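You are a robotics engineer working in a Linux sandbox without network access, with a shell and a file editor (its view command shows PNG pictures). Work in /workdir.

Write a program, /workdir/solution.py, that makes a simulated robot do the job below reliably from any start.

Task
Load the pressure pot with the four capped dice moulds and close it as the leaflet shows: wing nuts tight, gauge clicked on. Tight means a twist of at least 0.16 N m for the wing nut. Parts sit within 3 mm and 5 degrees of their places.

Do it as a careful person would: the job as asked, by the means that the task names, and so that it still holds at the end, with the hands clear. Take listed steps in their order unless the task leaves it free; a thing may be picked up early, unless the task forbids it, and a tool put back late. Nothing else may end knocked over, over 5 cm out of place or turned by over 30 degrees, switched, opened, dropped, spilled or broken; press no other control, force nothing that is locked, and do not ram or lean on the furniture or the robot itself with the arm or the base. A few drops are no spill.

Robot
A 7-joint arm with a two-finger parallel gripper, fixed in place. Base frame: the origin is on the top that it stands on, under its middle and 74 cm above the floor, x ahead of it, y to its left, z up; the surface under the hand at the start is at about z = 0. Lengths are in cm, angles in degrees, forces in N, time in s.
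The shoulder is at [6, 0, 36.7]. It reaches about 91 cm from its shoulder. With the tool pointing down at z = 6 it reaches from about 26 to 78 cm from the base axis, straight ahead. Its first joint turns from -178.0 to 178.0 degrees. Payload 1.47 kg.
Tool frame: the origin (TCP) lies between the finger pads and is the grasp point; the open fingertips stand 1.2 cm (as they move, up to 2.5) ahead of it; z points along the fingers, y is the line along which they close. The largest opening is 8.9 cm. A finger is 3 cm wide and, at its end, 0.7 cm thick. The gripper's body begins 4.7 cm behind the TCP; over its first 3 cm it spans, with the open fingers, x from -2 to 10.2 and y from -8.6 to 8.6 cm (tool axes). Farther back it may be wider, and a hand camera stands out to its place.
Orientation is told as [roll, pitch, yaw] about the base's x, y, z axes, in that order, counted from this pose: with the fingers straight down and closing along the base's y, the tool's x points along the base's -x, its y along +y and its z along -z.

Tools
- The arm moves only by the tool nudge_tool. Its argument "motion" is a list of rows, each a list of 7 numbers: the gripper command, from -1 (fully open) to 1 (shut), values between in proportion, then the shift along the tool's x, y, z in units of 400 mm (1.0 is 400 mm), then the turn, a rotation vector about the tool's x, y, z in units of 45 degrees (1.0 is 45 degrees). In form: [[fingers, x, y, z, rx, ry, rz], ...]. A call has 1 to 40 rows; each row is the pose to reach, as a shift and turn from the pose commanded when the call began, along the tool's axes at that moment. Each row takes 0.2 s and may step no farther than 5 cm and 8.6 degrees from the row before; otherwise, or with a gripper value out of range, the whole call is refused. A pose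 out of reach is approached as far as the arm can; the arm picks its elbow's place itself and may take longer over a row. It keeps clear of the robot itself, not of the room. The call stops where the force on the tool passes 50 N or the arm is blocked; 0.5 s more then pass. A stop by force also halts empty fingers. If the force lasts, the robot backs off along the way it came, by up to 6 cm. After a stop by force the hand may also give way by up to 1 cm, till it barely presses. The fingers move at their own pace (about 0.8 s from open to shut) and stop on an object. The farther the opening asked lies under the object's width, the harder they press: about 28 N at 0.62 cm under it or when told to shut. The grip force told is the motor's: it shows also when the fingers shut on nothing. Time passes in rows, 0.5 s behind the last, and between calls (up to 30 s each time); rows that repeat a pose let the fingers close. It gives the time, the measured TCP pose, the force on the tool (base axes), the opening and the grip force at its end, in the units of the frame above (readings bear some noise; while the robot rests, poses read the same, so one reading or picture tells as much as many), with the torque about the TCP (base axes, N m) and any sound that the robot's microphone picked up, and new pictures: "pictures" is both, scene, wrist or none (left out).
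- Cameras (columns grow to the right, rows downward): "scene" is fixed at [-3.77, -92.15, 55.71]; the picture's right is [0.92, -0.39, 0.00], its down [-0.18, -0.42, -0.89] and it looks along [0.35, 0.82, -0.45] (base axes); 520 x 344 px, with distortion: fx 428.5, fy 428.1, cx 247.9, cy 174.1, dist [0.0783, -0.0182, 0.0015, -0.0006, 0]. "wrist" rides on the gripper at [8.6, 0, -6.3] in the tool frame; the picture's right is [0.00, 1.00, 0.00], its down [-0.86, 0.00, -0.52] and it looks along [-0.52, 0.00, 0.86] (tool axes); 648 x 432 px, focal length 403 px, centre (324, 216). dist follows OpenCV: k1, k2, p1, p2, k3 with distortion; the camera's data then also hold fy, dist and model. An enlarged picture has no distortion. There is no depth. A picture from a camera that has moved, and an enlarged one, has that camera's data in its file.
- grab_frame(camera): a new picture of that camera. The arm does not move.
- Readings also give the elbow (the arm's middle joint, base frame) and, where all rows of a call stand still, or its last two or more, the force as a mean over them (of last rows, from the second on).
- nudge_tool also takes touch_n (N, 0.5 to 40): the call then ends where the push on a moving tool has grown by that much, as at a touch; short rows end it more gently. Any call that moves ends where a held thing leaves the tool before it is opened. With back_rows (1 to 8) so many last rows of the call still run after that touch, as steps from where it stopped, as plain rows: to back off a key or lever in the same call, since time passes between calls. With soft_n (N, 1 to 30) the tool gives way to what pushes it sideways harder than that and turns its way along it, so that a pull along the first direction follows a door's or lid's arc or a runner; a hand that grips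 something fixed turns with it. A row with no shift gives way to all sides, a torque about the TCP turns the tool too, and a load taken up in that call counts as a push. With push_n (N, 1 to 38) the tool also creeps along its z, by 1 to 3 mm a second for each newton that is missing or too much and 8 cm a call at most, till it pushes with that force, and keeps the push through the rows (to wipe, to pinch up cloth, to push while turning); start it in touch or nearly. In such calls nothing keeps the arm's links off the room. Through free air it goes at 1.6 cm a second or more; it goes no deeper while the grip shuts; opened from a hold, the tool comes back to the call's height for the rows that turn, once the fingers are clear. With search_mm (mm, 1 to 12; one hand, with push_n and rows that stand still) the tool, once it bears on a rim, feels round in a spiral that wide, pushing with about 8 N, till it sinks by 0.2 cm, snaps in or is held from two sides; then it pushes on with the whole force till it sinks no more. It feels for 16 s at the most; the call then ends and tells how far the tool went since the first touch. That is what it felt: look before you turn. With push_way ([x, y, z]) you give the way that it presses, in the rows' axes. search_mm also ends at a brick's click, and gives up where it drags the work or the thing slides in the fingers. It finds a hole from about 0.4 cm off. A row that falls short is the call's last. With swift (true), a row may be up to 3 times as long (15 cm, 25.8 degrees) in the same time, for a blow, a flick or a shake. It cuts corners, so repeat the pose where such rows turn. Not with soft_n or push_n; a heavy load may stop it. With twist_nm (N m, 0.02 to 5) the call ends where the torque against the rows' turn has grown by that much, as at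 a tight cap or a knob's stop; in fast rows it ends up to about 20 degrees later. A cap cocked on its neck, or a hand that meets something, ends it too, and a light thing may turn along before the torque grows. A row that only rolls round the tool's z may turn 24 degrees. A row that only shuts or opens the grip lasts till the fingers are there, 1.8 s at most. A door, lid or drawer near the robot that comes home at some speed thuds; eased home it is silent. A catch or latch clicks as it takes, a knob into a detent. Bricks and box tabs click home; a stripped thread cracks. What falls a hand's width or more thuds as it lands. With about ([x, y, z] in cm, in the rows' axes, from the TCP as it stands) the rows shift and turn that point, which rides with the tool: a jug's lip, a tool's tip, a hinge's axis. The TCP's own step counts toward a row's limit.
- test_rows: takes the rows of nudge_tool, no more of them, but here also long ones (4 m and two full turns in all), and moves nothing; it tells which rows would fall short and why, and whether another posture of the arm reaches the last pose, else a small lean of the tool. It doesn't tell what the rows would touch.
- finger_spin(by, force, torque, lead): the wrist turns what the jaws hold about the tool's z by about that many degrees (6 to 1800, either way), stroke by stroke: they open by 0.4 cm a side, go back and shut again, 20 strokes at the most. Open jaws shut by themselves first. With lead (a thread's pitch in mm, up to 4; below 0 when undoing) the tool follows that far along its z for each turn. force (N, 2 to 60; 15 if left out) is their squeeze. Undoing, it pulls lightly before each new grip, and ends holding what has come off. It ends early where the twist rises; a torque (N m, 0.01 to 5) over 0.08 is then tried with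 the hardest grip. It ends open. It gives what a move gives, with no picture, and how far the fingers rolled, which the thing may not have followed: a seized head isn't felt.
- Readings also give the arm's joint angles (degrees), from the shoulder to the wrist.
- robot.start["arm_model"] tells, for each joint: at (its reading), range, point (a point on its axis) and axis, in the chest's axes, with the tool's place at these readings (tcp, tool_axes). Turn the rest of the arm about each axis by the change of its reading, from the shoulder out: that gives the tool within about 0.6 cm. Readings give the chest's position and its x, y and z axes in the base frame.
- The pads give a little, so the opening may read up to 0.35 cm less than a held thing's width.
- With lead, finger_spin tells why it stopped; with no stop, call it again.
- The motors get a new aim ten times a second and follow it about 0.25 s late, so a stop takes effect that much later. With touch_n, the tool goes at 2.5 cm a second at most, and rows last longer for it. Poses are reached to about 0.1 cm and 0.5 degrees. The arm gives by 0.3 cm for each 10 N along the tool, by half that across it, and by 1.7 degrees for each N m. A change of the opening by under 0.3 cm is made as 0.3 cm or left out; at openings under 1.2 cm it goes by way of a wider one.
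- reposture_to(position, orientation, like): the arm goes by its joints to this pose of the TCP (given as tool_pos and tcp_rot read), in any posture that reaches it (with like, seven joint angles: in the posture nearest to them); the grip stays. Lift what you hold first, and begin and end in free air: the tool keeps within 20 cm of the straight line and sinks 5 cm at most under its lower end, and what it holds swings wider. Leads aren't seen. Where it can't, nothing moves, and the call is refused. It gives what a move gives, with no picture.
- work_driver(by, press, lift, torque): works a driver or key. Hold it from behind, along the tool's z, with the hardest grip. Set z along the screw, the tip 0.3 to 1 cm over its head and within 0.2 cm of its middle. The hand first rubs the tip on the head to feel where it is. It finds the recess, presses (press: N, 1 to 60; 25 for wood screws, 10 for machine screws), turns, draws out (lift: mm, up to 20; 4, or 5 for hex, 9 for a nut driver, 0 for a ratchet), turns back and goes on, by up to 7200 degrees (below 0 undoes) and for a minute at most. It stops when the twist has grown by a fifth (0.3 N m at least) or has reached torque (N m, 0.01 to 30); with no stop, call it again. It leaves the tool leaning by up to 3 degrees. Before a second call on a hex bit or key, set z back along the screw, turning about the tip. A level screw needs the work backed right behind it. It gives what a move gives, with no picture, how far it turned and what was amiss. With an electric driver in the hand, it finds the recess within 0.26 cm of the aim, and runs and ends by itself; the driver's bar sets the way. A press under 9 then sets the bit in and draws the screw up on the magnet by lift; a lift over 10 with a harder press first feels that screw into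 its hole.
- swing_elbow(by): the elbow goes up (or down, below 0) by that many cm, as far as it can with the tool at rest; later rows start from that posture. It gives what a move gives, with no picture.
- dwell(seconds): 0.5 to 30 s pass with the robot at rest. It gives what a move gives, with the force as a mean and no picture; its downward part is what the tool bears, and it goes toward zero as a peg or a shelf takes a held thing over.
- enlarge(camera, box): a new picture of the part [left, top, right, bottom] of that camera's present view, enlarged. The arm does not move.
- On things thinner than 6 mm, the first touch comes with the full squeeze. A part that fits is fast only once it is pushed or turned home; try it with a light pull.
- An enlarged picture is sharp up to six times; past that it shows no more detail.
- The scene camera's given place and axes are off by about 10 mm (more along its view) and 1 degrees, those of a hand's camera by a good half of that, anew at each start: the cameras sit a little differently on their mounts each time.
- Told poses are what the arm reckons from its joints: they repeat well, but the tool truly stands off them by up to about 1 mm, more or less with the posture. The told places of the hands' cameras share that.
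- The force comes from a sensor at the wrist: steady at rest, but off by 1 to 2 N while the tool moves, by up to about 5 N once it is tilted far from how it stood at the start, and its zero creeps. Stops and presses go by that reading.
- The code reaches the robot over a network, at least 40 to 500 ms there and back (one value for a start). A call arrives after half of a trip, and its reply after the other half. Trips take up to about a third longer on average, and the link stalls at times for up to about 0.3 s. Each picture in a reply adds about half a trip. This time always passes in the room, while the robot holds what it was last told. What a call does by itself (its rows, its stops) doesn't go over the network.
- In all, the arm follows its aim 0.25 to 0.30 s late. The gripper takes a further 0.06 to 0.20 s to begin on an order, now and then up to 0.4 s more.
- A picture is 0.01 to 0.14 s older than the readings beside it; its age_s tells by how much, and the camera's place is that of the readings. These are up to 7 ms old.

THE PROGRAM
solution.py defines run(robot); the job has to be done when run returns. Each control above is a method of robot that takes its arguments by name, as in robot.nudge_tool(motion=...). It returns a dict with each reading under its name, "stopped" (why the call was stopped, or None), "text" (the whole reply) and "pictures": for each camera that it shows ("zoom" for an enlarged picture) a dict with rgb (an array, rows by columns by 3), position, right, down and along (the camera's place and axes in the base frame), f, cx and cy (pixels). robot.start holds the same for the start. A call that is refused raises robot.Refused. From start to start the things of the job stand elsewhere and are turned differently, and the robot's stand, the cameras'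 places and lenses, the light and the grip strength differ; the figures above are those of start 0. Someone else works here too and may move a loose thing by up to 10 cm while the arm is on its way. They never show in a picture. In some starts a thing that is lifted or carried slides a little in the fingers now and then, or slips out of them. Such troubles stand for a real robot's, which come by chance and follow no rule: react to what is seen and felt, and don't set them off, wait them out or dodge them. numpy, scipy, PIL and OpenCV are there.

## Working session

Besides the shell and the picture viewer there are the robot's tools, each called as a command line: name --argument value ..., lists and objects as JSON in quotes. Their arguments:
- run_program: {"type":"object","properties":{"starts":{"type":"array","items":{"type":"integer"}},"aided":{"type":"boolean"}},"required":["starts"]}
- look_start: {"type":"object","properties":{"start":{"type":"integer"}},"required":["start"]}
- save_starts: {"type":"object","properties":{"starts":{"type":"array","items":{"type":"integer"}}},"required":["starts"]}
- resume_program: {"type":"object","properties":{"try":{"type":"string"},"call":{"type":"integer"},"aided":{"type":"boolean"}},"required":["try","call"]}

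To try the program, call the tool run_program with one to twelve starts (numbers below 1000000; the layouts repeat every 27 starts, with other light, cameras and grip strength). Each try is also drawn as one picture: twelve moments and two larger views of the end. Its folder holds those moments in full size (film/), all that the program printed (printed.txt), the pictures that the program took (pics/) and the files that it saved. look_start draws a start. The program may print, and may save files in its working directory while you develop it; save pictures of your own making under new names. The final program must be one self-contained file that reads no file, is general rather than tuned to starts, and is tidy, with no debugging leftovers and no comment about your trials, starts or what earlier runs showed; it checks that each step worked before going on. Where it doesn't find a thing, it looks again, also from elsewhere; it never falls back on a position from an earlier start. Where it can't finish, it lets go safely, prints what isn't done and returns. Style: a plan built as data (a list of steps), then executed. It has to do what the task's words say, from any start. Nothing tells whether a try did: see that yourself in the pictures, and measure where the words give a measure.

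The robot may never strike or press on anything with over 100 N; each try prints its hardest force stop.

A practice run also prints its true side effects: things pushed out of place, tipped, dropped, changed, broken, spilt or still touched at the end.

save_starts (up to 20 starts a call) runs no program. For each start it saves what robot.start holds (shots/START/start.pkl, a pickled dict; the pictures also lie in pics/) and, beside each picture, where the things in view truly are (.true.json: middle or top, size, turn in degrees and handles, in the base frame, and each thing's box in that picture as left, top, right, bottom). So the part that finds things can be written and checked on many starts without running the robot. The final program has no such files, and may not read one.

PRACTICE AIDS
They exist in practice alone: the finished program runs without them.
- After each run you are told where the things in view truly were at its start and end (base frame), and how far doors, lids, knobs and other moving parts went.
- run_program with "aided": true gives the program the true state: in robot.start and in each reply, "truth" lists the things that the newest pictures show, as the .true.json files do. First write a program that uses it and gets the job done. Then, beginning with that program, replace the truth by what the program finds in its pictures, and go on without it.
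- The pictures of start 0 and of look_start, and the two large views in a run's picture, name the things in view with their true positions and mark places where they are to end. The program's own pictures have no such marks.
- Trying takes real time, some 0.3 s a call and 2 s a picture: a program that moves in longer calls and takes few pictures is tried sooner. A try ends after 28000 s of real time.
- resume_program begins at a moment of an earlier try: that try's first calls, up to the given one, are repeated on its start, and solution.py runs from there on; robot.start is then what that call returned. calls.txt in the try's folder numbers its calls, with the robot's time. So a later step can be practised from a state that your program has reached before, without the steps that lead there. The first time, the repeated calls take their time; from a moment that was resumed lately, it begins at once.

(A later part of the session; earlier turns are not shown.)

```bash
cd /workdir && cat src/c_kin.py src/d_fit.py
```

```text
# ---------------------------------------------------------------- the arm's kinematics

SHOULDER = np.array([6.0, 0.0, 36.7])
UPPER_ARM = np.array([5.25, 0.0, 29.3])
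FOREARM = np.array([7.75, 0.0, -34.25])
WRIST = np.array([7.6, 0.0, -24.68])
LIMITS = np.array([(-175, 175), (-116, 118), (-175, 175), (-3, 181), (-175, 175), (-95, 178), (-175, 175)], float)
FLANGE = np.diag([1.0, -1.0, -1.0])


def turns(axis, angles):
    return Rotation.from_rotvec(np.outer(angles, axis), degrees=True).as_matrix()


def forward(joints):
    """The tool's poses for rows of joint angles, and balls (middles, radii) that cover the arm's links."""
    q = np.atleast_2d(joints).T
    upper = turns(Z, q[0]) @ turns(Y, q[1]) @ turns(Z, q[2])
    fore = upper @ turns(Y, q[3] - 180)
    hand = fore @ turns(Z, -q[4]) @ turns(Y, q[5])
    elbow = SHOULDER + upper @ UPPER_ARM
    wrist = elbow + fore @ FOREARM
    poses = np.tile(np.eye(4), (q.shape[1], 1, 1))
    poses[:, :3, :3] = hand @ turns(Z, -q[6]) @ FLANGE
    poses[:, :3, 3] = wrist + hand @ WRIST
    balls = [elbow] + [wrist + fore[:, :, 2] * up for up in (24, 16, 8, 0)]
    balls += [wrist + hand @ np.array([7.6, 0, z]) for z in (0, -7.5)]
    return poses, np.stack(balls, 1), np.array([7.0, 5.5, 6.0, 6.5, 6.0, 5.0, 4.5])


def postures(pose, step=3.0):
    """All the joint angles that give this pose of the tool, in steps of the last joint."""
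    last = np.arange(-174, 174.1, step)
    hand = pose[:3, :3] @ FLANGE @ turns(Z, last)
    line = pose[:3, 3] - hand @ WRIST - SHOULDER
    upper_length, fore_length = np.linalg.norm(UPPER_ARM), np.linalg.norm(FOREARM)
    cosine = ((line * line).sum(1) - upper_length ** 2 - fore_length ** 2) / (2 * upper_length * fore_length)
    near = np.abs(cosine) < 1
    if not near.any():
        return np.zeros((0, 7))
    last, hand, line = last[near], hand[near], unit(line[near])
    bend = np.degrees(np.arccos(cosine[near])) - bearing(FOREARM[::-2]) + bearing(UPPER_ARM[::-2])
    fold = turns(Y, bend)
    own = unit(UPPER_ARM + fold @ FOREARM)
    side, across = unit(np.cross(Z, line)), np.broadcast_to(Y, own.shape)
    flat = np.stack([line, side, np.cross(line, side)], -1) @ np.stack([own, across, np.cross(own, across)], 1)
    fore, hinge = (flat @ fold)[:, :, 2], hand[:, :, 1]
    c = (fore * line).sum(1) * (line * hinge).sum(1)
    a, b = (fore * hinge).sum(1) - c, (np.cross(line, fore) * hinge).sum(1)
    ratio = -c / np.maximum(np.hypot(a, b), 1e-9)
    found = []
    for branch in (1, -1):
        swivel = np.arctan2(b, a) + branch * np.arccos(ratio.clip(-1, 1))
        upper = Rotation.from_rotvec(line * swivel[:, None]).as_matrix() @ flat
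        rest = (upper @ fold).transpose(0, 2, 1) @ hand
        fifth = np.degrees(np.arctan2(rest[:, 0, 1], rest[:, 1, 1]))
        sixth = np.degrees(np.arctan2(-rest[:, 2, 0], rest[:, 2, 2]))
        for sign in (1, -1):
            first = np.degrees(np.arctan2(sign * upper[:, 1, 2], sign * upper[:, 0, 2]))
            second = sign * np.degrees(np.arccos(upper[:, 2, 2].clip(-1, 1)))
            third = np.degrees(np.arctan2(sign * upper[:, 2, 1], -sign * upper[:, 2, 0]))
            found.append(np.stack([first, second, third, bend + 180, fifth, sixth, last], 1)[np.abs(ratio) < 1])
    found = np.vstack(found)
    return found[((found > LIMITS[:, 0] + 1) & (found < LIMITS[:, 1] - 1)).all(1)]


# ---------------------------------------------------------------- fitting shapes to pictures

class View:
    """A picture from the wrist camera. The mount is the camera's true pose within its told pose."""

    def __init__(self, picture, hand, mount):
        self.rgb = np.ascontiguousarray(picture["rgb"])
        self.told = np.eye(4)
        self.told[:3] = np.transpose([picture[key] for key in ("right", "down", "along", "position")])
        self.told[:3, :3] = Rotation.from_matrix(self.told[:3, :3]).as_matrix()
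        self.focal, self.centre = picture["f"], np.array([picture["cx"], picture["cy"]]) - 0.5
        self.size = np.array(self.rgb.shape[1::-1])
        self.hand, self.mount = hand, mount
        self._slopes = {}

    @property
    def camera(self):
        return self.told @ self.mount

    @property
    def eye(self):
        return self.camera[:3, 3]

    def project(self, points):
        local = apply(inverse(self.camera), points)
        return self.centre + self.focal * local[..., :2] / np.maximum(local[..., 2:], 1e-3)

    def ray(self, pixels):
        flat = (np.asarray(pixels, float) - self.centre) / self.focal
        return np.concatenate([flat, np.ones_like(flat[..., :1])], -1) @ self.camera[:3, :3].T

    def at_height(self, pixels, z):
        ray = self.ray(pixels)
        return self.eye + ray * (z - self.eye[2]) / np.minimum(ray[..., 2:], -1e-3)

    def scale(self, point):
        """Pixels per cm at a point."""
        return self.focal / max(apply(inverse(self.camera), point)[2], 1.0)

    def within(self, pixels, margin=3):
        return ((pixels > margin) & (pixels < self.size - 1 - margin)).all(-1)

    def slopes(self, blur):
        """The colour gradients along the columns and rows, in units of the picture's grain."""
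        if blur not in self._slopes:
            smooth = cv2.GaussianBlur(np.sqrt(self.rgb.astype(np.float32) + 16), (0, 0), blur)
            slopes = [cv2.Sobel(smooth, cv2.CV_32F, *order) for order in ((1, 0), (0, 1))]
            grain = np.median(np.linalg.norm(slopes[0][::3, ::3], axis=2)) + 0.12 / blur
            self._slopes[blur] = [slope / grain for slope in slopes]
        return self._slopes[blur]

    def edge_maps(self, shrink):
        """For each of eight directions, how much each pixel of a shrunk picture looks like an edge across it."""
        if ("maps", shrink) not in self._slopes:
            gx, gy = self.slopes(1.2)
            xx, xy, yy = (gx * gx).sum(2), (gx * gy).sum(2), (gy * gy).sum(2)
            strength = np.sqrt(np.hypot(xx - yy, 2 * xy))
            strength = strength ** 2 / (strength ** 2 + 16)
            direction = np.arctan2(2 * xy, xx - yy)
            reach = np.ones((shrink | 1, shrink | 1), np.uint8)
            maps = []
            for k in range(8):
                match = strength * np.maximum(np.cos(direction - k * np.pi / 4), 0) ** 2
                maps.append(cv2.GaussianBlur(cv2.dilate(match, reach), (0, 0), 0.4 * shrink)[::shrink, ::shrink])
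            self._slopes["maps", shrink] = np.array(maps, np.float32)
        return self._slopes["maps", shrink]

    def edges(self, thing, blockers):
        """The thing's edge points that show: their places, their pixels, and the normals and tints there."""
        points, ways, tints = thing.shape.edges(apply(inverse(thing.pose), self.eye))
        points, ways = apply(thing.pose, points), ways @ thing.pose[:3, :3].T
        pixels = self.project(points)
        keep = self.within(pixels)
        for other in blockers:
            if other is not thing and keep.any() and self._in_line(other, thing):
                keep[keep] = ~other.hides(points[keep], self.eye)
        along = unit(self.project(points + 0.01 * ways) - pixels)
        return points[keep], pixels[keep], along[keep, ::-1] * (1, -1), tints[keep]

    def _in_line(self, other, thing):
        line = thing.middle - self.eye
        nearest = self.eye + line * np.clip((other.middle - self.eye) @ line / (line @ line), 0, 1)
        return np.linalg.norm(other.middle - nearest) < other.shape.radius + thing.shape.radius

    def seek(self, pixels, normals, tints, reach):
        """How far along each normal the best edge lies, and how clear it is."""
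        offsets = np.linspace(-reach, reach, 2 * int(np.ceil(min(reach, 9) * 2)) + 1)
        tangents = normals[:, ::-1] * (-1, 1)
        across, along = 0, 0
        for aside in (-1.5, 0, 1.5):
            grid = ((pixels + aside * tangents)[:, None] + offsets[:, None] * normals[:, None]).astype(np.float32)
            gx, gy = (cv2.remap(slope, grid, None, cv2.INTER_LINEAR) for slope in self.slopes(1.0))
            across = across + (gx * normals[:, :1, None] + gy * normals[:, 1:, None]) / 3
            along = along + (gx * tangents[:, :1, None] + gy * tangents[:, 1:, None]) / 3
        strength = np.linalg.norm(across, axis=2)
        pure = np.maximum(strength - 1.2 * np.linalg.norm(along, axis=2), 0)
        clear = pure ** 2 / (pure ** 2 + 6) * ((across * tints[:, None]).sum(2) >= 0)
        peak = np.zeros(strength.shape, bool)
        peak[:, 1:-1] = (strength[:, 1:-1] >= strength[:, :-2]) & (strength[:, 1:-1] > strength[:, 2:])
        merit = peak * clear * strength ** 0.25 * np.exp(-(offsets / reach) ** 2)
        rows, best = np.arange(len(pixels)), merit.argmax(1).clip(1, len(offsets) - 2)
        before, top, after = (strength[rows, best + k] for k in (-1, 0, 1))
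        part = (0.5 * (after - before) / np.maximum(2 * top - before - after, 1e-6)).clip(-0.5, 0.5)
        return offsets[best] + part * (offsets[1] - offsets[0]), (clear * peak)[rows, best]

    def sweep(self, pixels, normals, scale, span):
        """Slides an outline over the picture, up to span cm: how well it fits at best, and by what shift."""
        shrink = max(1, int(round(0.09 * scale)))
        pad = int(np.ceil(span * scale / shrink))
        if ("padded", shrink, pad) not in self._slopes:
            padded = np.pad(self.edge_maps(shrink), ((0, 0), (pad, pad + 1), (pad, pad + 1)))
            self._slopes["padded", shrink, pad] = sliding_window_view(padded, (2 * pad + 1,) * 2, (1, 2))
        cells = np.round(pixels / shrink).astype(int)
        bins = np.round(np.arctan2(normals[:, 1], normals[:, 0]) * 8 / np.pi).astype(int) % 8
        fits = self._slopes["padded", shrink, pad][bins, cells[:, 1], cells[:, 0]].mean(0)
        row, column = np.unravel_index(fits.argmax(), fits.shape)
        return float(fits[row, column]), shrink * (np.array([column, row]) - pad)


FREE = (3, 3, 3, 40, 40, 40)
STANDING = (3, 3, 0.02, 0.05, 0.05, 40)
FINE = (0.25, 0.18, 0.12, 0.08, 0.06, 0.06)


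def refine(thing, views, blockers=(), leeway=FREE, reaches=FINE, mount=False):
    """Pulls the thing's pose (and the camera's mount, if asked) onto the edges in the views.

    The leeway says how far it may shift along and turn about the base's axes. Each reach is one round; in the
    long ones the outline slides as a whole. Sets the thing's score: the share of its edges that were found.
    """
    stiffness = 1 / np.r_[leeway[:3], np.radians(leeway[3:]), np.array([0.6] * 3 + [0.012] * 3) * (mount or 1e-6)] ** 2
    moved, thing.score = np.zeros(12), 0.0
    for reach in reaches:
        rows, misses, weights, found, total = [], [], [], 0.0, 0
        for view in views:
            points, pixels, normals, tints = view.edges(thing, [*blockers, view.hand])
            if len(points) < 10:
                continue
            scale = view.scale(thing.middle)
            if reach > 0.45:
                fit, slide = view.sweep(pixels, normals, scale, reach)
                offsets, clear = normals @ slide, np.full(len(points), fit)
                found += clear.sum()
            else:
                offsets, clear = view.seek(pixels, normals, tints, max(reach * scale, 2.5))
                found += (clear * np.exp(-(offsets / max(1.5, 0.05 * scale)) ** 2)).sum()
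            local = apply(inverse(view.camera), points)
            pull = np.c_[normals, -(normals * local[:, :2]).sum(1) / local[:, 2]] * view.focal / local[:, 2:] / scale
            push = pull @ view.camera[:3, :3].T
            rows.append(np.c_[push, np.cross(points - thing.middle, push), -pull, -np.cross(local, pull)])
            misses.append(offsets / scale)
            weights.append(clear / (0.03 + 0.5 / scale) ** 2 / max(1, len(points) / 60))
            total += len(points)
        if not rows:
            break
        rows, misses, weights = np.vstack(rows), np.concatenate(misses), np.concatenate(weights)
        if reach > 0.45:
            rows[:, 3:6], weights = 0, weights / 100
        step = np.zeros(12)
        for _ in range(4):
            trust = weights / (1 + ((misses - rows @ step) / (0.4 * reach)) ** 2)
            step = np.linalg.solve(rows.T @ (rows * trust[:, None]) + np.diag(stiffness),
                                   rows.T @ (trust * misses) - stiffness * moved)
        moved += step
        middle = thing.middle
        thing.pose = shift(*middle + step[:3]) @ turn(step[3:6], np.degrees(1)) @ shift(*-middle) @ thing.pose
        if mount:
            views[0].mount[:] = views[0].mount @ placed(turn(step[9:], np.degrees(1)), step[6:9])
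        thing.score = found / total
    return thing


def locate(shape, views, middle, attitudes, blockers=(), span=1.0, leeway=FREE, tries=3):
    """The best fit of a shape whose middle is near a point and whose attitude is near one of those given."""
    things = [Thing(shape, placed(attitude, middle - attitude[:3, :3] @ shape.middle)) for attitude in attitudes]
    for thing in things:
        refine(thing, views, blockers if len(things) < 40 else [], leeway, [span])
    things.sort(key=lambda thing: -thing.score)
    return max((refine(thing, views, blockers, leeway) for thing in things[:tries]), key=lambda thing: thing.score)


@lru_cache
def attitudes(shape, tilts):
    """Attitudes with these tilts, close enough together for a fit to find any between them."""
    step = {NUT: 20, POT: 6, COVER: 10, CARRIER: 15}.get(shape, 30)
    spins = range(0, int(shape.period), step) if shape.period else [0]
    return [turn(Z, heading) @ turn(Y, tilt) @ turn(Z, spin) for tilt in tilts for spin in spins
            for heading in np.linspace(0, 360, max(1, int(360 / step * np.sin(np.radians(tilt)))), endpoint=False)]
```

```bash
cd /workdir && cat src/e_arm.py src/f_grasp.py
```

```text
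# ---------------------------------------------------------------- moving the arm

COLUMN = Thing(Shape("arm's column", [Tube(6.0, 10, 44, at=(6, 0))]), np.eye(4))


def strain(joints):
    """A cost for postures near the joints' ends, with the elbow low, or with the wrist or shoulder in line."""
    room = np.minimum(joints - LIMITS[:, 0], LIMITS[:, 1] - joints) * (1, 1, 1, 3, 1, 1, 0.7)
    cost = (12 / (room + 2)).sum(1) + np.maximum(55 - forward(joints)[1][:, 0, 2], 0) / 25
    for bend, twist in ((5, 4), (1, 2)):
        cost += 0.6 * np.exp(-(joints[:, bend] / 12) ** 2) * np.sin(np.radians(joints[:, twist])) ** 4
    return cost + (np.abs(joints[:, 2]) > 115)


def link_clearance(joints, things):
    """For each row of joint angles, the least distance from the arm's links to the things."""
    _, balls, radii = forward(joints)
    gaps = [(thing.gap(balls) - radii).min(1) for thing in things]
    return np.min(gaps + [(COLUMN.gap(balls[:, 4:]) - radii[4:]).min(1) + 1], axis=0)


def chains(poses, things):
    """Ways to pass through poses that lie close together without changing posture: costs and joint angles."""
    costs = ways = None
    for pose in poses:
        joints = postures(pose)
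        if len(joints):
            joints = joints[link_clearance(joints, things) > 0.3]
        if not len(joints):
            return np.zeros(0), np.zeros((0, len(poses), 7))
        if ways is None:
            costs, ways = strain(joints), joints[:, None]
        else:
            jump = np.abs(joints[:, None] - ways[:, -1]).max(2)
            through = costs + (jump / 30) ** 2
            best = through.argmin(1)
            costs = strain(joints) + through.min(1)
            ways = np.concatenate([ways[best], joints[:, None]], 1)
    order = costs.argsort()
    order = order[np.abs(np.diff(ways[order], axis=1)).max(axis=(1, 2), initial=0) < 50]
    return costs[order] / len(poses), ways[order]


class Arm:
    """The robot's controls, in terms of poses."""

    def __init__(self, robot):
        self.robot = robot
        self.mount = np.eye(4)
        self.held = None
        self.asked = FULL_OPEN
        self.random = np.random.default_rng(0)
        self._read(robot.start)

    def _read(self, reply):
        self.reply = reply
        attitude = Rotation.from_euler("xyz", reply["tcp_rot"], degrees=True).as_matrix()
        self.pose = shift(*reply["tool_pos"])
        self.pose[:3, :3] = attitude @ DOWN[:3, :3]
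        self.joints = np.array(reply["joint angles"], float)
        self.opening = reply["gripper_width"]
        self.force = np.array(reply["contact_force"], float)
        return reply

    def rows(self, goal, step=4.0, swing=8.0):
        change = inverse(self.pose) @ goal
        offset, angles = change[:3, 3], turn_vector(change)
        count = int(np.clip(np.ceil(max(np.linalg.norm(offset) / step, np.linalg.norm(angles) / swing)), 1, 36))
        return [self.row(offset * k / count, angles * k / count) for k in range(1, count + 1)]

    def row(self, offset=(0, 0, 0), angles=(0, 0, 0)):
        fingers = np.clip(1 - 2 * self.asked / FULL_OPEN, -1, 1)
        return [float(value) for value in (fingers, *np.divide(offset, 40), *np.divide(angles, 45))]

    def run(self, rows, **options):
        return self._read(self.robot.nudge_tool(motion=rows, pictures="none", **options))

    def move(self, goal, step=4.0, **options):
        rows = self.rows(goal, step)
        return self.run(rows, **options)

    def settle(self, goal):
        """Moves to a pose close by and takes up what the arm falls short."""
        for _ in range(3):
            change = inverse(self.pose) @ goal
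            if np.linalg.norm(change[:3, 3]) < 0.04 and np.linalg.norm(turn_vector(change)) < 0.3:
                break
            self.move(goal, 1.5)

    def can_move(self, *goals):
        return not self.robot.test_rows(motion=[self.rows(goal, 400, 720)[0] for goal in goals]).get("would fall short")

    def fingers(self, opening):
        self.asked = float(np.clip(opening, 0, FULL_OPEN))
        return self.run([self.row()] * 3)

    def view(self):
        picture = self.robot.grab_frame(camera="wrist")["pictures"]["wrist"]
        return View(picture, hand_at(self.pose, self.opening), self.mount)

    def close_up(self, points, margin=0.8):
        """A view enlarged round some points."""
        frame = self.robot.start["pictures"]["wrist"]
        view = View(frame, None, self.mount)
        view.told = self.pose @ self.camera_in_hand()
        pixels = view.project(points)
        low, high = pixels.min(0), pixels.max(0)
        size = (high - low + 2 * margin * view.scale(np.mean(points, 0))) / view.size
        size = np.clip(size.max(), 1 / 5, 1) * view.size
        if size[0] > 0.85 * view.size[0]:
            return self.view()
        corner = ((low + high - size) / 2).clip(0, view.size - size)
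        reply = self.robot.enlarge(camera="wrist", box=[int(value) for value in (*corner, *corner + size)])
        return View(reply["pictures"]["zoom"], hand_at(self.pose, self.opening), self.mount)

    @lru_cache
    def camera_in_hand(self):
        start = Arm(self.robot)
        return inverse(start.pose) @ View(self.robot.start["pictures"]["wrist"], None, self.mount).told

    def body(self):
        """Points on the hand and on what it holds, in the tool frame."""
        points = hand_at(self.pose, max(self.opening, self.asked)).shape.skin[::3]
        return np.vstack([points, apply(self.held.pose, self.held.shape.skin)]) if self.held else points

    def _way_cost(self, stations, things, margin):
        """The cost of a way through joint space; endless if it comes too near anything."""
        legs = [np.linspace(a, b, 2 + int(np.abs(b - a).max() / 4)) for a, b in zip(stations, stations[1:])]
        joints = np.vstack(legs)
        poses, body = forward(joints)[0], self.body()
        ends = [stations[0], stations[-1]]
        if link_clearance(joints, things).min() < min(1.0, link_clearance(np.array(ends), things).min()) - 0.3:
            return np.inf
        gaps = [clearance(apply(pose, body), things + [COLUMN]) for pose in poses[[0, -1]]]
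        for index in self.random.permutation(len(poses)):
            travel = np.linalg.norm(poses[[0, -1], :3, 3] - poses[index, :3, 3], axis=1)
            if clearance(apply(poses[index], body), things + [COLUMN]) < min(margin, *(gaps + 0.2 * travel - 0.3)):
                return np.inf
        cost = sum(np.abs(b - a).max() for a, b in zip(stations, stations[1:])) / 100
        if self.held:
            cost += max(tilt_of(pose @ self.held.pose) for pose in poses) / 20 + poses[:, 2, 3].max() / 15
        return cost

    def plan_way(self, goal, things, margin=2.5):
        """Stations in joint space that lead to the goal clear of the things, or None."""
        ends = forward([self.joints, goal])[0]
        best, way = self._way_cost([self.joints, goal], things, margin), [goal]
        if best < np.inf and (not self.held or np.abs(goal - self.joints).max() < 30):
            return way
        options = []
        for height in (17, 22, 28, 36):
            stations = []
            for share in np.linspace(0, 1, 5):
                joints = self.joints + share * (goal - self.joints)
                pose = forward(joints)[0][0]
                if self.held:
                    lean = righting((pose @ self.held.pose)[:3, 2])
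                    pose = placed(lean @ pose, pose[:3, 3])
                pose[2, 3] = max(height, ends[0, 2, 3] + share * (ends[1, 2, 3] - ends[0, 2, 3]))
                near = postures(pose)
                if len(near):
                    stations.append(near[np.argmin(np.linalg.norm(near - joints, axis=1) + 10 * strain(near))])
            options += [stations[1:-1], stations] + ([[stations[0], stations[-1]]] if stations else [])
        for attempt in range(160):
            if attempt >= len(options) + 20 and best < np.inf:
                break
            if attempt < len(options):
                stations = options[attempt]
            else:
                shares = np.sort(self.random.uniform(0.1, 0.9, 1 + attempt % 2))
                stations = self.joints + np.outer(shares, goal - self.joints)
                stations += self.random.normal(0, 12 + attempt / 6, stations.shape) + (0, -8, 0, -8, 0, 0, 0)
                stations = list(stations.clip(LIMITS[:, 0] + 4, LIMITS[:, 1] - 4))
            cost = self._way_cost([self.joints, *stations, goal], things, margin) + 0.05 * len(stations)
            if cost < best:
                best, way = cost, [*stations, goal]
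        return way if best < np.inf else None

    def travel(self, goal, things):
        """Goes to these joint angles through free air; says whether it got there."""
        way = self.plan_way(goal, things)
        if way is None:
            return False
        for station in way:
            count = int(np.ceil(np.abs(station - self.joints).max() / 70 + 1e-6))
            for joints in np.linspace(self.joints, station, count + 1)[1:]:
                pose = forward(joints)[0][0]
                angles = Rotation.from_matrix(pose[:3, :3] @ DOWN[:3, :3].T).as_euler("xyz", degrees=True)
                try:
                    reply = self.robot.reposture_to(position=pose[:3, 3].tolist(), orientation=angles.tolist(),
                                                    like=joints.tolist())
                except self.robot.Refused:
                    return False
                if self._read(reply)["stopped"]:
                    return False
        return True

    def go(self, poses, things, then=None):
        """Travels to the first pose, in a posture from which it can go on straight through the others."""
        costs, ways = chains(poses, things)
        costs = costs + np.abs(ways[:, 0] - self.joints).max(1, initial=0) / 150
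        if then is not None and len(then):
            costs = costs + np.abs(ways[:, :1] - then).max(2).min(1) / 100
        for _ in range(4):
            if not np.isfinite(costs).any():
                break
            joints = ways[costs.argmin(), 0]
            if self.travel(joints, things) and (len(poses) == 1 or self.can_move(*poses[1:])):
                return True
            costs[np.abs(ways[:, 0] - joints).max(1) < 20] = np.inf
        return False

    def aim(self, point, distance, heading, lean):
        """The tool's pose in which the camera looks at a point, along a heading and leaning from straight down."""
        camera = self.camera_in_hand() @ self.mount
        attitude = turn(Z, heading) @ turn(Y, angle_between(camera[:3, 2], Z) - lean) @ DOWN
        return placed(attitude, point - attitude[:3, :3] @ (camera[:3, 3] + distance * camera[:3, 2]))



# ---------------------------------------------------------------- choosing grasps

@dataclass(frozen=True)
class Grip:
    """A way to take a thing: across a width, on an upright band (on its axis or aside), from some of its sides."""
    width: float
    low: float
    high: float
    sides: tuple = tuple(range(0, 360, 15))
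    aside: float = 0.0


HUB = Grip(2 * HUB_RADIUS, 0.05, HUB_TOP - 0.05, (0, 180))
GRIPS = {
    CARRIER: [Grip(1.8, 4.85, 6.3)],
    MOULD: [Grip(4.0, 0.1, 2.95)],
    CAP: [Grip(4.0, CAP_PLUG, 1.65)],
    COVER: [Grip(2 * BLOCK_HALF, 0.8, BLOCK_TOP - 0.05, (0, 180))],
    NUT: [HUB, Grip(4.0, 1.3, 2.15, (90, 270)), *(Grip(0.38, 1.0, 2.1, (0, 180), aside) for aside in (-1.5, 1.5))],
    GAUGE: [Grip(4.4, 1.95, 3.65)],
}
RELEASE = 0.9


@dataclass(eq=False)
class Hold:
    """The tool's pose on a thing that is turned so that the jaws close along its y axis."""
    grip: Grip
    pose: np.ndarray
    cost: float = 0.0


@dataclass(eq=False)
class Place:
    """A pose for a held thing, turned as in a Hold by its side (None if any side will do).

    The hand comes down to it from the height of its rise, and must be able to turn it by its twist.
    """
    pose: np.ndarray
    rise: float
    side: float = None
    twist: float = 0.0
    cost: float = 0.0

    def suits(self, side, period):
        return self.side is None or abs(wrap(side - self.side, period)) < 8

    def poses(self, hold):
        """The tool's poses above the place, at it, and turned on by its twist."""
        turned = [self.pose @ turn(Z, -angle) @ hold.pose for angle in np.arange(0, self.twist + 1, 30)]
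        return [shift(z=self.rise) @ turned[0], shift(z=self.rise / 2) @ turned[0], *turned]


@lru_cache
def holds(shape, grip):
    """All the poses in which the pads cover enough of the grip's band; those that cover more cost less."""
    length, tip = grip.high - grip.low, tip_reach(grip.width)
    band = np.outer(np.linspace(grip.low, grip.high, 40), Z) + grip.aside * X
    wider = apply(turn(Z, -grip.sides[0]), shape.skin)
    wider = wider[np.abs(wider[:, 1]) > grip.width / 2 + 0.05] if grip.aside else wider[:0]
    heights = np.arange(max(grip.low + 0.05, grip.high - 2.1), grip.high, max(0.15, length / 12))
    found = []
    for lean in sorted({*range(-180, 180, 10), -15, -5, 5, 15}):
        spots = [(0, 0)] + [(0, 1.0), (-1.1, 0.2), (1.1, 0.2)] * (abs(lean) > 20)
        for height, (aside, depth) in itertools.product(heights[::1 + (abs(lean) > 20 and length > 1)], spots):
            pose = shift(grip.aside, 0, height) @ turn(Y, lean) @ DOWN @ shift(aside, 0, depth - tip)
            x, _, z = apply(inverse(pose), band).T
            covered = length * np.mean((np.abs(x) < 1.4) & (z < tip) & (z > tip - 3.5))
            x, _, beyond = apply(inverse(pose), wider).T
            if covered > 0.55 and (z > tip - 3).all() and ((np.abs(x) > 1.7) | (beyond > tip + 0.2)).all():
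                cost = 2.5 * (1 / min(covered, 2) - 1 / min(length, 2)) + abs(wrap(lean, 180)) / 60 + 0.2 * abs(aside)
                found.append(Hold(grip, pose, cost))
    return found


def crowding(pose, opening, things):
    """A cost for the hand's nearness to things; endless if it would touch one."""
    shape = hand_at(pose, opening).shape
    near = gaps(apply(pose, shape.skin), things, 0.035 * (tip_reach(opening) - shape.skin[:, 2]), 1.3)
    return np.inf if near.min() < 0.08 else float(np.maximum(0.2 / near - 0.25, 0).sum())


def reach_cost(poses, things):
    return max(chains(poses, things)[0].min(initial=np.inf) - 1.3, 0) / 2


def cheapest(options):
    """The choice of least total cost. Each gives its costs one by one, so that poor ones are dropped early."""
    heap = [(0.0, index, *option) for index, option in enumerate(options)]
    while heap:
        total, index, choice, costs = heapq.heappop(heap)
        cost = next(costs, None)
        if cost is None:
            return choice
        if cost < np.inf:
            heapq.heappush(heap, (total + cost, index, choice, costs))
    return None


@dataclass(eq=False)
class Grasp:
    """A hold from a side of a thing, with the jaws' opening on the way in and the way back out."""
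    hold: Hold
    side: float
    opening: float = 0.0
    way: np.ndarray = None

    def poses(self, thing):
        """The tool's poses above the thing and on it."""
        at = thing.pose @ turn(Z, self.side) @ self.hold.pose
        return [shift(*self.way) @ at, shift(*self.way / 2) @ at, at]


class GraspPlanner:
    """Weighs the ways to take one thing and to put it somewhere, among the others."""

    def __init__(self, thing, others, rise):
        self.thing, self.others, self.rise = thing, others, rise
        self.solid = others + [COLUMN]
        for name in ("_shut_cost", "_way_in", "_pick_reach", "_put_room", "_put_reach"):
            setattr(self, name, lru_cache(None)(getattr(self, name)))

    def _tool(self, hold, side):
        return self.thing.pose @ turn(Z, side) @ hold.pose

    def _shut_cost(self, hold, side):
        at = self._tool(hold, side)
        return crowding(at, hold.grip.width, self.solid) + angle_between(-at[:3, 2], Z) / 90 + 2 * abs(at[2, 1])

    def _way_in(self, hold, side):
        at, options = self._tool(hold, side), []
        for way, spare in itertools.product((Z, unit(0.15 * Z - at[:3, 2])), (2.0, 0.9)):
            grasp = Grasp(hold, side, hold.grip.width + spare, way * self.rise)
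            cost = max(crowding(pose, grasp.opening, self.solid + [self.thing]) for pose in grasp.poses(self.thing))
            if clearance(self.thing.skin + grasp.way, self.others) > 0.3:
                options.append((cost / 2, grasp))
            if cost < 0.1 + self._shut_cost(hold, side):
                break
        return min(options, key=lambda option: option[0], default=(np.inf, None))

    def _pick_reach(self, hold, side):
        return reach_cost(self._way_in(hold, side)[1].poses(self.thing)[::2], self.others)

    def _put_room(self, hold, place):
        poses = place.poses(hold)[2:]
        cost = max(crowding(pose, hold.grip.width + spare, self.solid)
                   for pose in poses for spare in (0, 3.4 if place.twist else RELEASE))
        eye = apply(shift(z=1.5) @ poses[0], (8.6, 0, -6.3))
        seat = apply(place.pose, self.thing.shape.skin * (1, 1, 0) + (0, 0, 1))
        return cost + 2 * np.any([other.hides(seat, eye) for other in self.others if other.shape is POT], 0).mean()

    def _put_reach(self, hold, place):
        return reach_cost(place.poses(hold), self.others)

    def _costs(self, hold, side, place):
        yield hold.cost + place.cost
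        yield self._put_room(hold, place)
        yield self._shut_cost(hold, side)
        yield self._way_in(hold, side)[0]
        yield self._put_reach(hold, place)
        yield self._pick_reach(hold, side)

    def grasp(self, places, grips, lean=180, shunned=()):
        """The best grasp from which the thing can go to one of the places, and that place; or None."""
        options = []
        for hold in (hold for grip in grips for hold in holds(self.thing.shape, grip) if angle_between(-hold.pose[:3, 2], Z) < lean):
            reachable = [place for place in places if (place.pose @ hold.pose)[2, 2] < -0.3]
            for side in hold.grip.sides:
                at = self._tool(hold, side)
                if at[2, 2] < -0.3 and all(np.abs(at - pose)[:3, :3].max() > 0.25 for pose in shunned):
                    options += [((hold, side, place), self._costs(hold, side, place))
                                for place in reachable if place.suits(side, self.thing.shape.period or 15)]
        choice = cheapest(options)
        return choice and (self._way_in(*choice[:2])[1], choice[2])

    def place(self, hold, places):
        """The best of the places for a thing that is already held, or None."""
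        def costs(place):
            yield place.cost + self._put_room(hold, place)
            yield self._put_reach(hold, place)
        return cheapest([(place, costs(place)) for place in places])
```

```bash
cd /workdir && cat src/h_bench.py src/i_job.py x1.py
```

```text
# ---------------------------------------------------------------- knowing where things are

GOOD_FIT = 0.42
HEADROOM = Thing(Shape("headroom", [box((-150, 150), (-150, 150), (0, 27))]), np.eye(4))
NUDGED = (0.3, 0.3, 0.1, 0.2, 0.2, 1.5)


def aligned(pose, like, period):
    """The pose turned about its axis by whole periods, to lie most like another."""
    angle = bearing(pose[:3, :3].T @ like[:3, 0])
    return pose @ turn(Z, angle - (wrap(angle, period) if period else 0))


class Bench:
    """What is known of the things on the table, and the looking that keeps it true."""

    def __init__(self, arm, needed):
        self.arm = arm
        self.needed = needed
        self.board = None
        self.room = [TABLE, STAND]
        self.seated = {}
        self.loose = []
        self.false = []
        self.surveys = 0

    @property
    def pot(self):
        return self.seated["pot"]

    @property
    def anchor(self):
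        """The part of the pot that shows best where it stands."""
        return self.seated.get("cover", self.pot)

    def things(self, *but):
        return [thing for thing in self.room + [*self.seated.values()] + self.loose if thing not in but]

    def carry_along(self, thing, pose):
        """Moves all seated parts with one of them."""
        change = pose @ inverse(thing.pose)
        for part in self.seated.values():
            part.pose = change @ part.pose

    def look(self, points, distance, earlier=(), leans=(8, 25, 40, 55), margin=1.5, through=()):
        """A view of some points from a free spot, well aside of the earlier views; None if there is no such spot."""
        arm, things, middle = self.arm, self.things(), (points.min(0) + points.max(0)) / 2
        blockers = [thing for thing in things + [COLUMN] if thing not in through and thing is not TABLE]

        def costs(pose, lean):
            eye = (pose @ arm.camera_in_hand())[:3, 3]
            spread = min([40] + [angle_between(eye - middle, view.eye - middle) for view in earlier])
            yield (40 - spread) / 10 + lean / 80
            yield 6 * np.any([thing.hides(points, eye) for thing in blockers], axis=0).mean()
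            yield 0 if clearance(apply(pose, arm.body()), things + [COLUMN]) > 2.5 else np.inf
            strains, ways = chains([pose], things)
            yield (strains / 3 + np.abs(ways[:, 0] - arm.joints).max(1, initial=0) / 120).min(initial=np.inf)

        aims = {(heading, lean): arm.aim(middle, distance, heading, lean) for heading in range(0, 360, 30) for lean in leans}
        for _ in range(4):
            key = cheapest([(key, costs(pose, key[1])) for key, pose in aims.items()])
            if key is None:
                break
            if arm.go([aims.pop(key)], things):
                return arm.close_up(points, margin)
        return None

    def looks(self, thing, count, distance=None, views=(), **options):
        """So many views of a thing from different sides."""
        views, points = list(views), thing.skin[thing.shape.skin[:, 2] > 0.4 * thing.shape.height]
        distance = distance or 18 + thing.shape.radius
        through = [other for other in self.things() if other is thing or other.doubt and apart(other.pose, thing.pose) < 3]
        for _ in range(count):
            views += filter(None, [self.look(points, distance, views, through=through, **options)])
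        return views

    def _sweep(self):
        """Views from high up, all round the robot."""
        views = []
        for azimuth in np.arange(-120, 81, 40) + (0, 20, 10, -10)[self.surveys % 4]:
            pose = self.arm.aim(apply(shift(SHOULDER[0]) @ turn(Z, azimuth), 37 * X), 58, azimuth + 180, 8)
            if self.arm.go([pose], self.things() + [HEADROOM] * (not self.board)):
                views.append(self.arm.view())
        return views

    def _chart_room(self, views):
        self.board = find_board(views) or self.board
        if not self.board:
            raise Trouble("the board is not in sight")
        self.room = [TABLE, STAND, self.board, *find_room(views, self.board)]
        return self.board.gap(np.dstack([GRID, np.full(GRID.shape[:2], 0.5)])) < 20

    def _find_pot(self, views, area):
        """Finds the pot, and from close views of it how the camera truly sits on the hand."""
        shape, level = (self.anchor.shape, self.anchor.pose[2, 3]) if self.seated else (POT, BOARD_TOP)
        found = find_round(shape, views, self.room, area, level)
        if not found:
            raise Trouble("the pot is not in sight")
        if not self.seated:
            self.seated["pot"] = Thing(POT, aligned(found.pose, self.board.pose @ turn(Z, -90), POT.period))
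        else:
            self.carry_along(self.anchor, aligned(found.pose, self.anchor.pose, 90))
        anchor = replace(self.anchor)
        close = self.looks(self.anchor, 4, 27, leans=(15, 35, 50), margin=50)
        blockers = self.things(self.anchor)
        refine(anchor, views + close, blockers, STANDING, (2, 0.6, 0.3, 0.3, *FINE), mount=self.surveys == 1)
        if self.surveys == 1:
            for x, y in STUDS[::2]:
                rim = apply(anchor.pose, [(0.8 * x, 0.8 * y, STUD_TOP), (x, y, POT_GASKET)])
                close += filter(None, [self.look(rim, 17, close[4:], (25, 40), 50, [self.pot])])
            refine(anchor, views + close, blockers, NUDGED, mount=True)
        log("pot", anchor.pose[:3, 3], bearing(anchor.pose[:3, 0]), anchor.score, "mount", self.arm.mount[:3, 3], turn_vector(self.arm.mount))  # DEV
        if anchor.score < GOOD_FIT:
            if len(self.seated) == 1:
                self.seated.clear()
            raise Trouble("the pot is not clearly seen")
        self.carry_along(self.anchor, anchor.pose)
        return close

    def survey(self):
        """Looks the whole table over and notes anew where all things are."""
        self.surveys += 1
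        views = self._sweep()
        self.room = [replace(thing, doubt=thing.doubt + 1) for thing in self.room] if self.board else self.room
        views += self._find_pot(views, self._chart_room(views))
        for end in (-1, 1):
            spot = apply(self.board.pose, [(-4, end * 44, BOARD_TOP)])
            views += filter(None, [self.look(spot, 48, leans=(8, 25), margin=100)])
        area = self._chart_room(views)
        self.loose = []
        missing = {shape: count - sum(part.shape is shape for part in self.seated.values())
                   for shape, count in self.needed.items()}
        for shape in (COVER, CARRIER, MOULD, CAP, GAUGE, NUT):
            blockers = self.things(TABLE, self.board)
            free = area.copy()
            for thing in blockers:
                free[area] &= thing.gap(np.c_[GRID[area], np.full(area.sum(), 2.0)]) > 0.8
            for other, place in self.false:
                free &= (other is not shape) | (np.linalg.norm(GRID - place, axis=2) > 1.5)
            if missing[shape] and shape in RIMS:
                self.loose += filter(lambda thing: thing and thing.score > GOOD_FIT, [find_round(shape, views, blockers, free)])
            elif missing[shape] and shape in HUES:
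                self.loose += find_coloured(shape, views, blockers, free, missing[shape])
            elif missing[shape]:
                self.loose += find_small(views, blockers, free, missing[shape])
        log("survey", [(t.shape.name[:3], *t.pose[:2, 3].round(0).astype(int).tolist(), round(float(t.score), 2)) for t in self.loose])  # DEV

    def fit(self, thing, views, span):
        """The thing's pose as the views show it, whichever way up it lies."""
        shape, blockers = thing.shape, self.things(thing, TABLE)
        blockers = [other for other in blockers if not other.doubt or apart(other.pose, thing.pose) > 3]
        fits = [locate(shape, views, thing.middle, [thing.pose, *attitudes(shape, (0,))], blockers, span)]
        if fits[0].score < 0.68 and shape is not COVER:
            fits.append(locate(shape, views, thing.middle, attitudes(shape, (25, 50, 90, 120, 180)), blockers, span, tries=12))
        return max(fits, key=lambda fit: fit.score)

    def inspect(self, thing):
        """Looks closely at a loose thing and notes its pose; gives the views, or None if it is not there."""
        views = self.looks(thing, 2, margin=2.0)
        fit = self.fit(thing, views, 2.0) if views else thing
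        log("inspect", thing.shape.name, len(views), fit.middle, "tilt", tilt_of(fit.pose), "score", fit.score, *truth(fit))  # DEV
        if not views or fit.score < GOOD_FIT:
            self.loose.remove(thing)
            self.false.append((thing.shape, thing.middle[:2]))
            return None
        thing.pose, thing.doubt, thing.score = fit.pose, 0.0, fit.score
        self.loose = [other for other in self.loose if other is thing or apart(other.pose, thing.pose) > 2.5]
        return views

    def free_spot(self, shape, near):
        """A place on the board with room all round it and in easy reach."""
        half = self.board.shape.skin.max(0) - min(shape.radius + 1.5, 7)
        spots = apply(self.board.pose, [(x, y, BOARD_TOP) for x in np.arange(-half[0], half[0], 1.5)
                                        for y in np.arange(-half[1], half[1], 1.5)])
        room = np.min([thing.gap(spots + height * Z) for thing in self.things(TABLE, self.board) for height in (1, 7)], 0)
        reach = np.linalg.norm(spots[:, :2] - SHOULDER[:2], axis=1)
        cost = (np.maximum(shape.radius + 8 - room, 0) + np.maximum(np.abs(reach - 42) - 9, 0) / 2
                + np.linalg.norm(spots - near, axis=1) / 30)
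        return shift(*spots[cost.argmin()])


# ---------------------------------------------------------------- the job

@dataclass
class Step:
    """A part to fit: the part that it goes on, its pose there, and how far above that pose the two first meet."""
    name: str
    shape: Shape
    base: str
    seat: np.ndarray
    entry: float
    fixing: str = "rest"


PLAN = [
    Step("carrier", CARRIER, "pot", shift(z=POT_FLOOR), POT_GASKET - POT_FLOOR),
    *(Step(f"mould {k}", MOULD, "carrier", shift(*at, CARRIER_FLOOR), RING_TOP - CARRIER_FLOOR)
      for k, at in enumerate(RINGS, 1)),
    *(Step(f"cap {k}", CAP, f"mould {k}", shift(z=MOULD.height - CAP_PLUG), CAP_PLUG) for k in range(1, 5)),
    Step("cover", COVER, "pot", shift(z=POT_GASKET), STUD_TOP - POT_GASKET),
    *(Step(f"wing nut {k}", NUT, "pot", shift(*STUDS[stud], POT_GASKET + COVER_TOP), STUD_TOP - POT_GASKET - COVER_TOP, "screw")
      for k, stud in enumerate((0, 2, 1, 3), 1)),
    Step("gauge", GAUGE, "cover", shift(z=BLOCK_TOP), 1.3, "click"),
]
SQUEEZE = 0.8


class Job:
    def __init__(self, robot):
        self.arm = Arm(robot)
        self.bench = Bench(self.arm, {step.shape: sum(other.shape is step.shape for other in PLAN) for step in PLAN})

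    def seat(self, step):
        return self.bench.seated[step.base].pose @ step.seat

    def rise(self, pose):
        """How far a thing has to be lifted from a pose to be in free air."""
        pot = self.bench.pot.pose
        return max(5.0, (pot[2, 3] + STUD_TOP + 1.5 - pose[2, 3]) * (apart(pose, pot) < 12))

    def seats(self, step):
        seat, screw = self.seat(step), step.fixing == "screw"
        return [Place(seat @ turn(Z, side), self.rise(seat), None if screw else side, 180 * screw)
                for side in (GRIPS[step.shape][0].sides if step.shape is COVER else range(0, 360, 15))]

    def planner(self, thing):
        return GraspPlanner(thing, self.bench.things(thing), self.rise(thing.pose))

    def take(self, thing, grasp, views, then):
        """Picks a thing up, after a last look from just above it."""
        arm, bench, width = self.arm, self.bench, grasp.hold.grip.width
        arm.fingers(grasp.opening)
        if not arm.go(grasp.poses(thing), bench.things(), chains(then, bench.things(thing))[1][:8, 0]):
            raise Trouble("no way to it")
        last = [arm.close_up(thing.skin)]
        blockers = bench.things(thing, TABLE)
        seen = refine(replace(thing), last, blockers, NUDGED)
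        log("hover", seen.pose[:3, 3] - thing.pose[:3, 3], seen.score, *truth(seen))  # DEV
        if seen.score < 0.6 * thing.score or apart(seen.pose, thing.pose) > 0.5:
            raise Trouble("it is no longer where it was")
        thing.pose = refine(seen, views + 2 * last, blockers).pose
        above, _, at = grasp.poses(thing)
        arm.move(placed(at, at[:3, 3] + 0.2 * grasp.way), touch_n=6)
        if not arm.reply["stopped"]:
            arm.move(at, 0.25, touch_n=5)
        if arm.reply["stopped"]:
            arm.move(above)
            raise Trouble("the fingers met something")
        log("at", (inverse(arm.pose) @ at)[:3, 3], turn_vector(inverse(arm.pose) @ at))  # DEV
        arm.settle(at)
        arm.fingers(width - SQUEEZE)
        log("grip", arm.opening, arm.reply["grip_force"], arm.force, (inverse(arm.pose) @ at)[:3, 3])  # DEV
        if abs(arm.opening + 0.1 - width) > 0.35:
            arm.fingers(grasp.opening)
            arm.move(above)
            raise Trouble("the jaws did not close on it")
        arm.held = Thing(thing.shape, inverse(arm.pose) @ thing.pose)
        bench.loose.remove(thing)
        arm.move(shift(z=0.6) @ at, 0.3)
        arm.move(above, 2.0)
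        log("lifted", arm.opening, arm.force, arm.reply["stopped"])  # DEV

    def in_hand(self, view):
        """Notes from a view how the held thing lies in the fingers."""
        arm = self.arm
        thing = refine(Thing(arm.held.shape, arm.pose @ arm.held.pose), [view], (), (0.3, 0.3, 0.15, 2, 2, 5))
        change = inverse(arm.pose) @ thing.pose
        log("in hand", change[:3, 3], "was", arm.held.pose[:3, 3], turn_vector(inverse(arm.held.pose) @ change), thing.score, *truth(thing))  # DEV
        arm.held.pose = change
        return thing

    def put(self, step, grasp, place):
        arm, bench = self.arm, self.bench
        poses = place.poses(grasp.hold)
        if not arm.go(poses, bench.things()):
            raise Trouble("no way to its place")
        spin = inverse(self.seat(step)) @ place.pose @ turn(Z, -grasp.side)
        for height in (place.rise, step.entry + 0.9):
            arm.move(shift(z=height) @ self.seat(step) @ spin @ inverse(arm.held.pose), touch_n=8)
            view = arm.view()
            held = self.in_hand(view)
            anchor = bench.anchor
            seen = refine(replace(anchor), [view], bench.things(anchor, TABLE) + [held], NUDGED)
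            log("anchor", seen.pose[:3, 3] - anchor.pose[:3, 3], turn_vector(seen.pose @ inverse(anchor.pose)), seen.score, *truth(seen))  # DEV
            if step.shape is not COVER:
                bench.carry_along(anchor, seen.pose)
        goal = self.seat(step) @ spin @ inverse(arm.held.pose)
        arm.settle(shift(z=step.entry + 0.4) @ goal)
        arm.move(shift(z=-0.3) @ goal, max(0.1, step.entry / 30), touch_n=4)
        log("down", (arm.pose - goal)[:3, 3], arm.force, arm.reply["torque"], arm.reply["stopped"], arm.reply.get("sound"))  # DEV
        if arm.pose[2, 3] - goal[2, 3] > 0.25:
            arm.run([arm.row()] * 10, push_n=10, search_mm=4, push_way=(arm.pose[:3, :3].T @ -Z).tolist())
            log("search", (arm.pose - goal)[:3, 3], arm.force, arm.reply["text"])  # DEV
        thing = Thing(step.shape, aligned(arm.pose @ arm.held.pose, self.seat(step), step.shape.period))
        arm.fingers(grasp.hold.grip.width + RELEASE)
        arm.held = None
        bench.seated[step.name] = thing
        arm.move(shift(z=place.rise) @ arm.pose, 2.0)
        arm.fingers(FULL_OPEN)
        return thing

    def check(self, step, thing):
        bench = self.bench
        views = bench.looks(thing, 2, leans=(8, 20, 30), margin=50)
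        anchor = bench.anchor
        if anchor is not thing:
            seen = refine(replace(anchor), views, bench.things(anchor, TABLE), NUDGED)
            bench.carry_along(anchor, seen.pose)
        refine(thing, views, bench.things(thing, TABLE), (0.5, 0.5, 0.3, 5, 5, 10))
        off = inverse(self.seat(step)) @ thing.pose
        log("check", step.name, off[:3, 3], turn_vector(off), thing.score, *truth(thing))  # DEV

    def do(self, step):
        bench = self.bench
        thing = next(thing for thing in bench.loose if thing.shape is step.shape)
        self.arm.fingers(FULL_OPEN)
        views = bench.inspect(thing)
        grasp, place = self.planner(thing).grasp(self.seats(step), GRIPS[step.shape][:1], 21 if step.shape in (MOULD, CAP) else 1)
        self.take(thing, grasp, views, place.poses(grasp.hold))
        self.check(step, self.put(step, grasp, place))

def run(robot):
    job = Job(Spy(robot))
    job.bench.survey()
    for step in PLAN[:10]:
        log('=====', step.name)
        job.do(step)
        pickle.dump(dict(mount=job.arm.mount, seated={k: t.pose for k, t in job.bench.seated.items()}, calls=_CALLS[0]), open(f'state_{step.name}.pkl', 'wb'))
```

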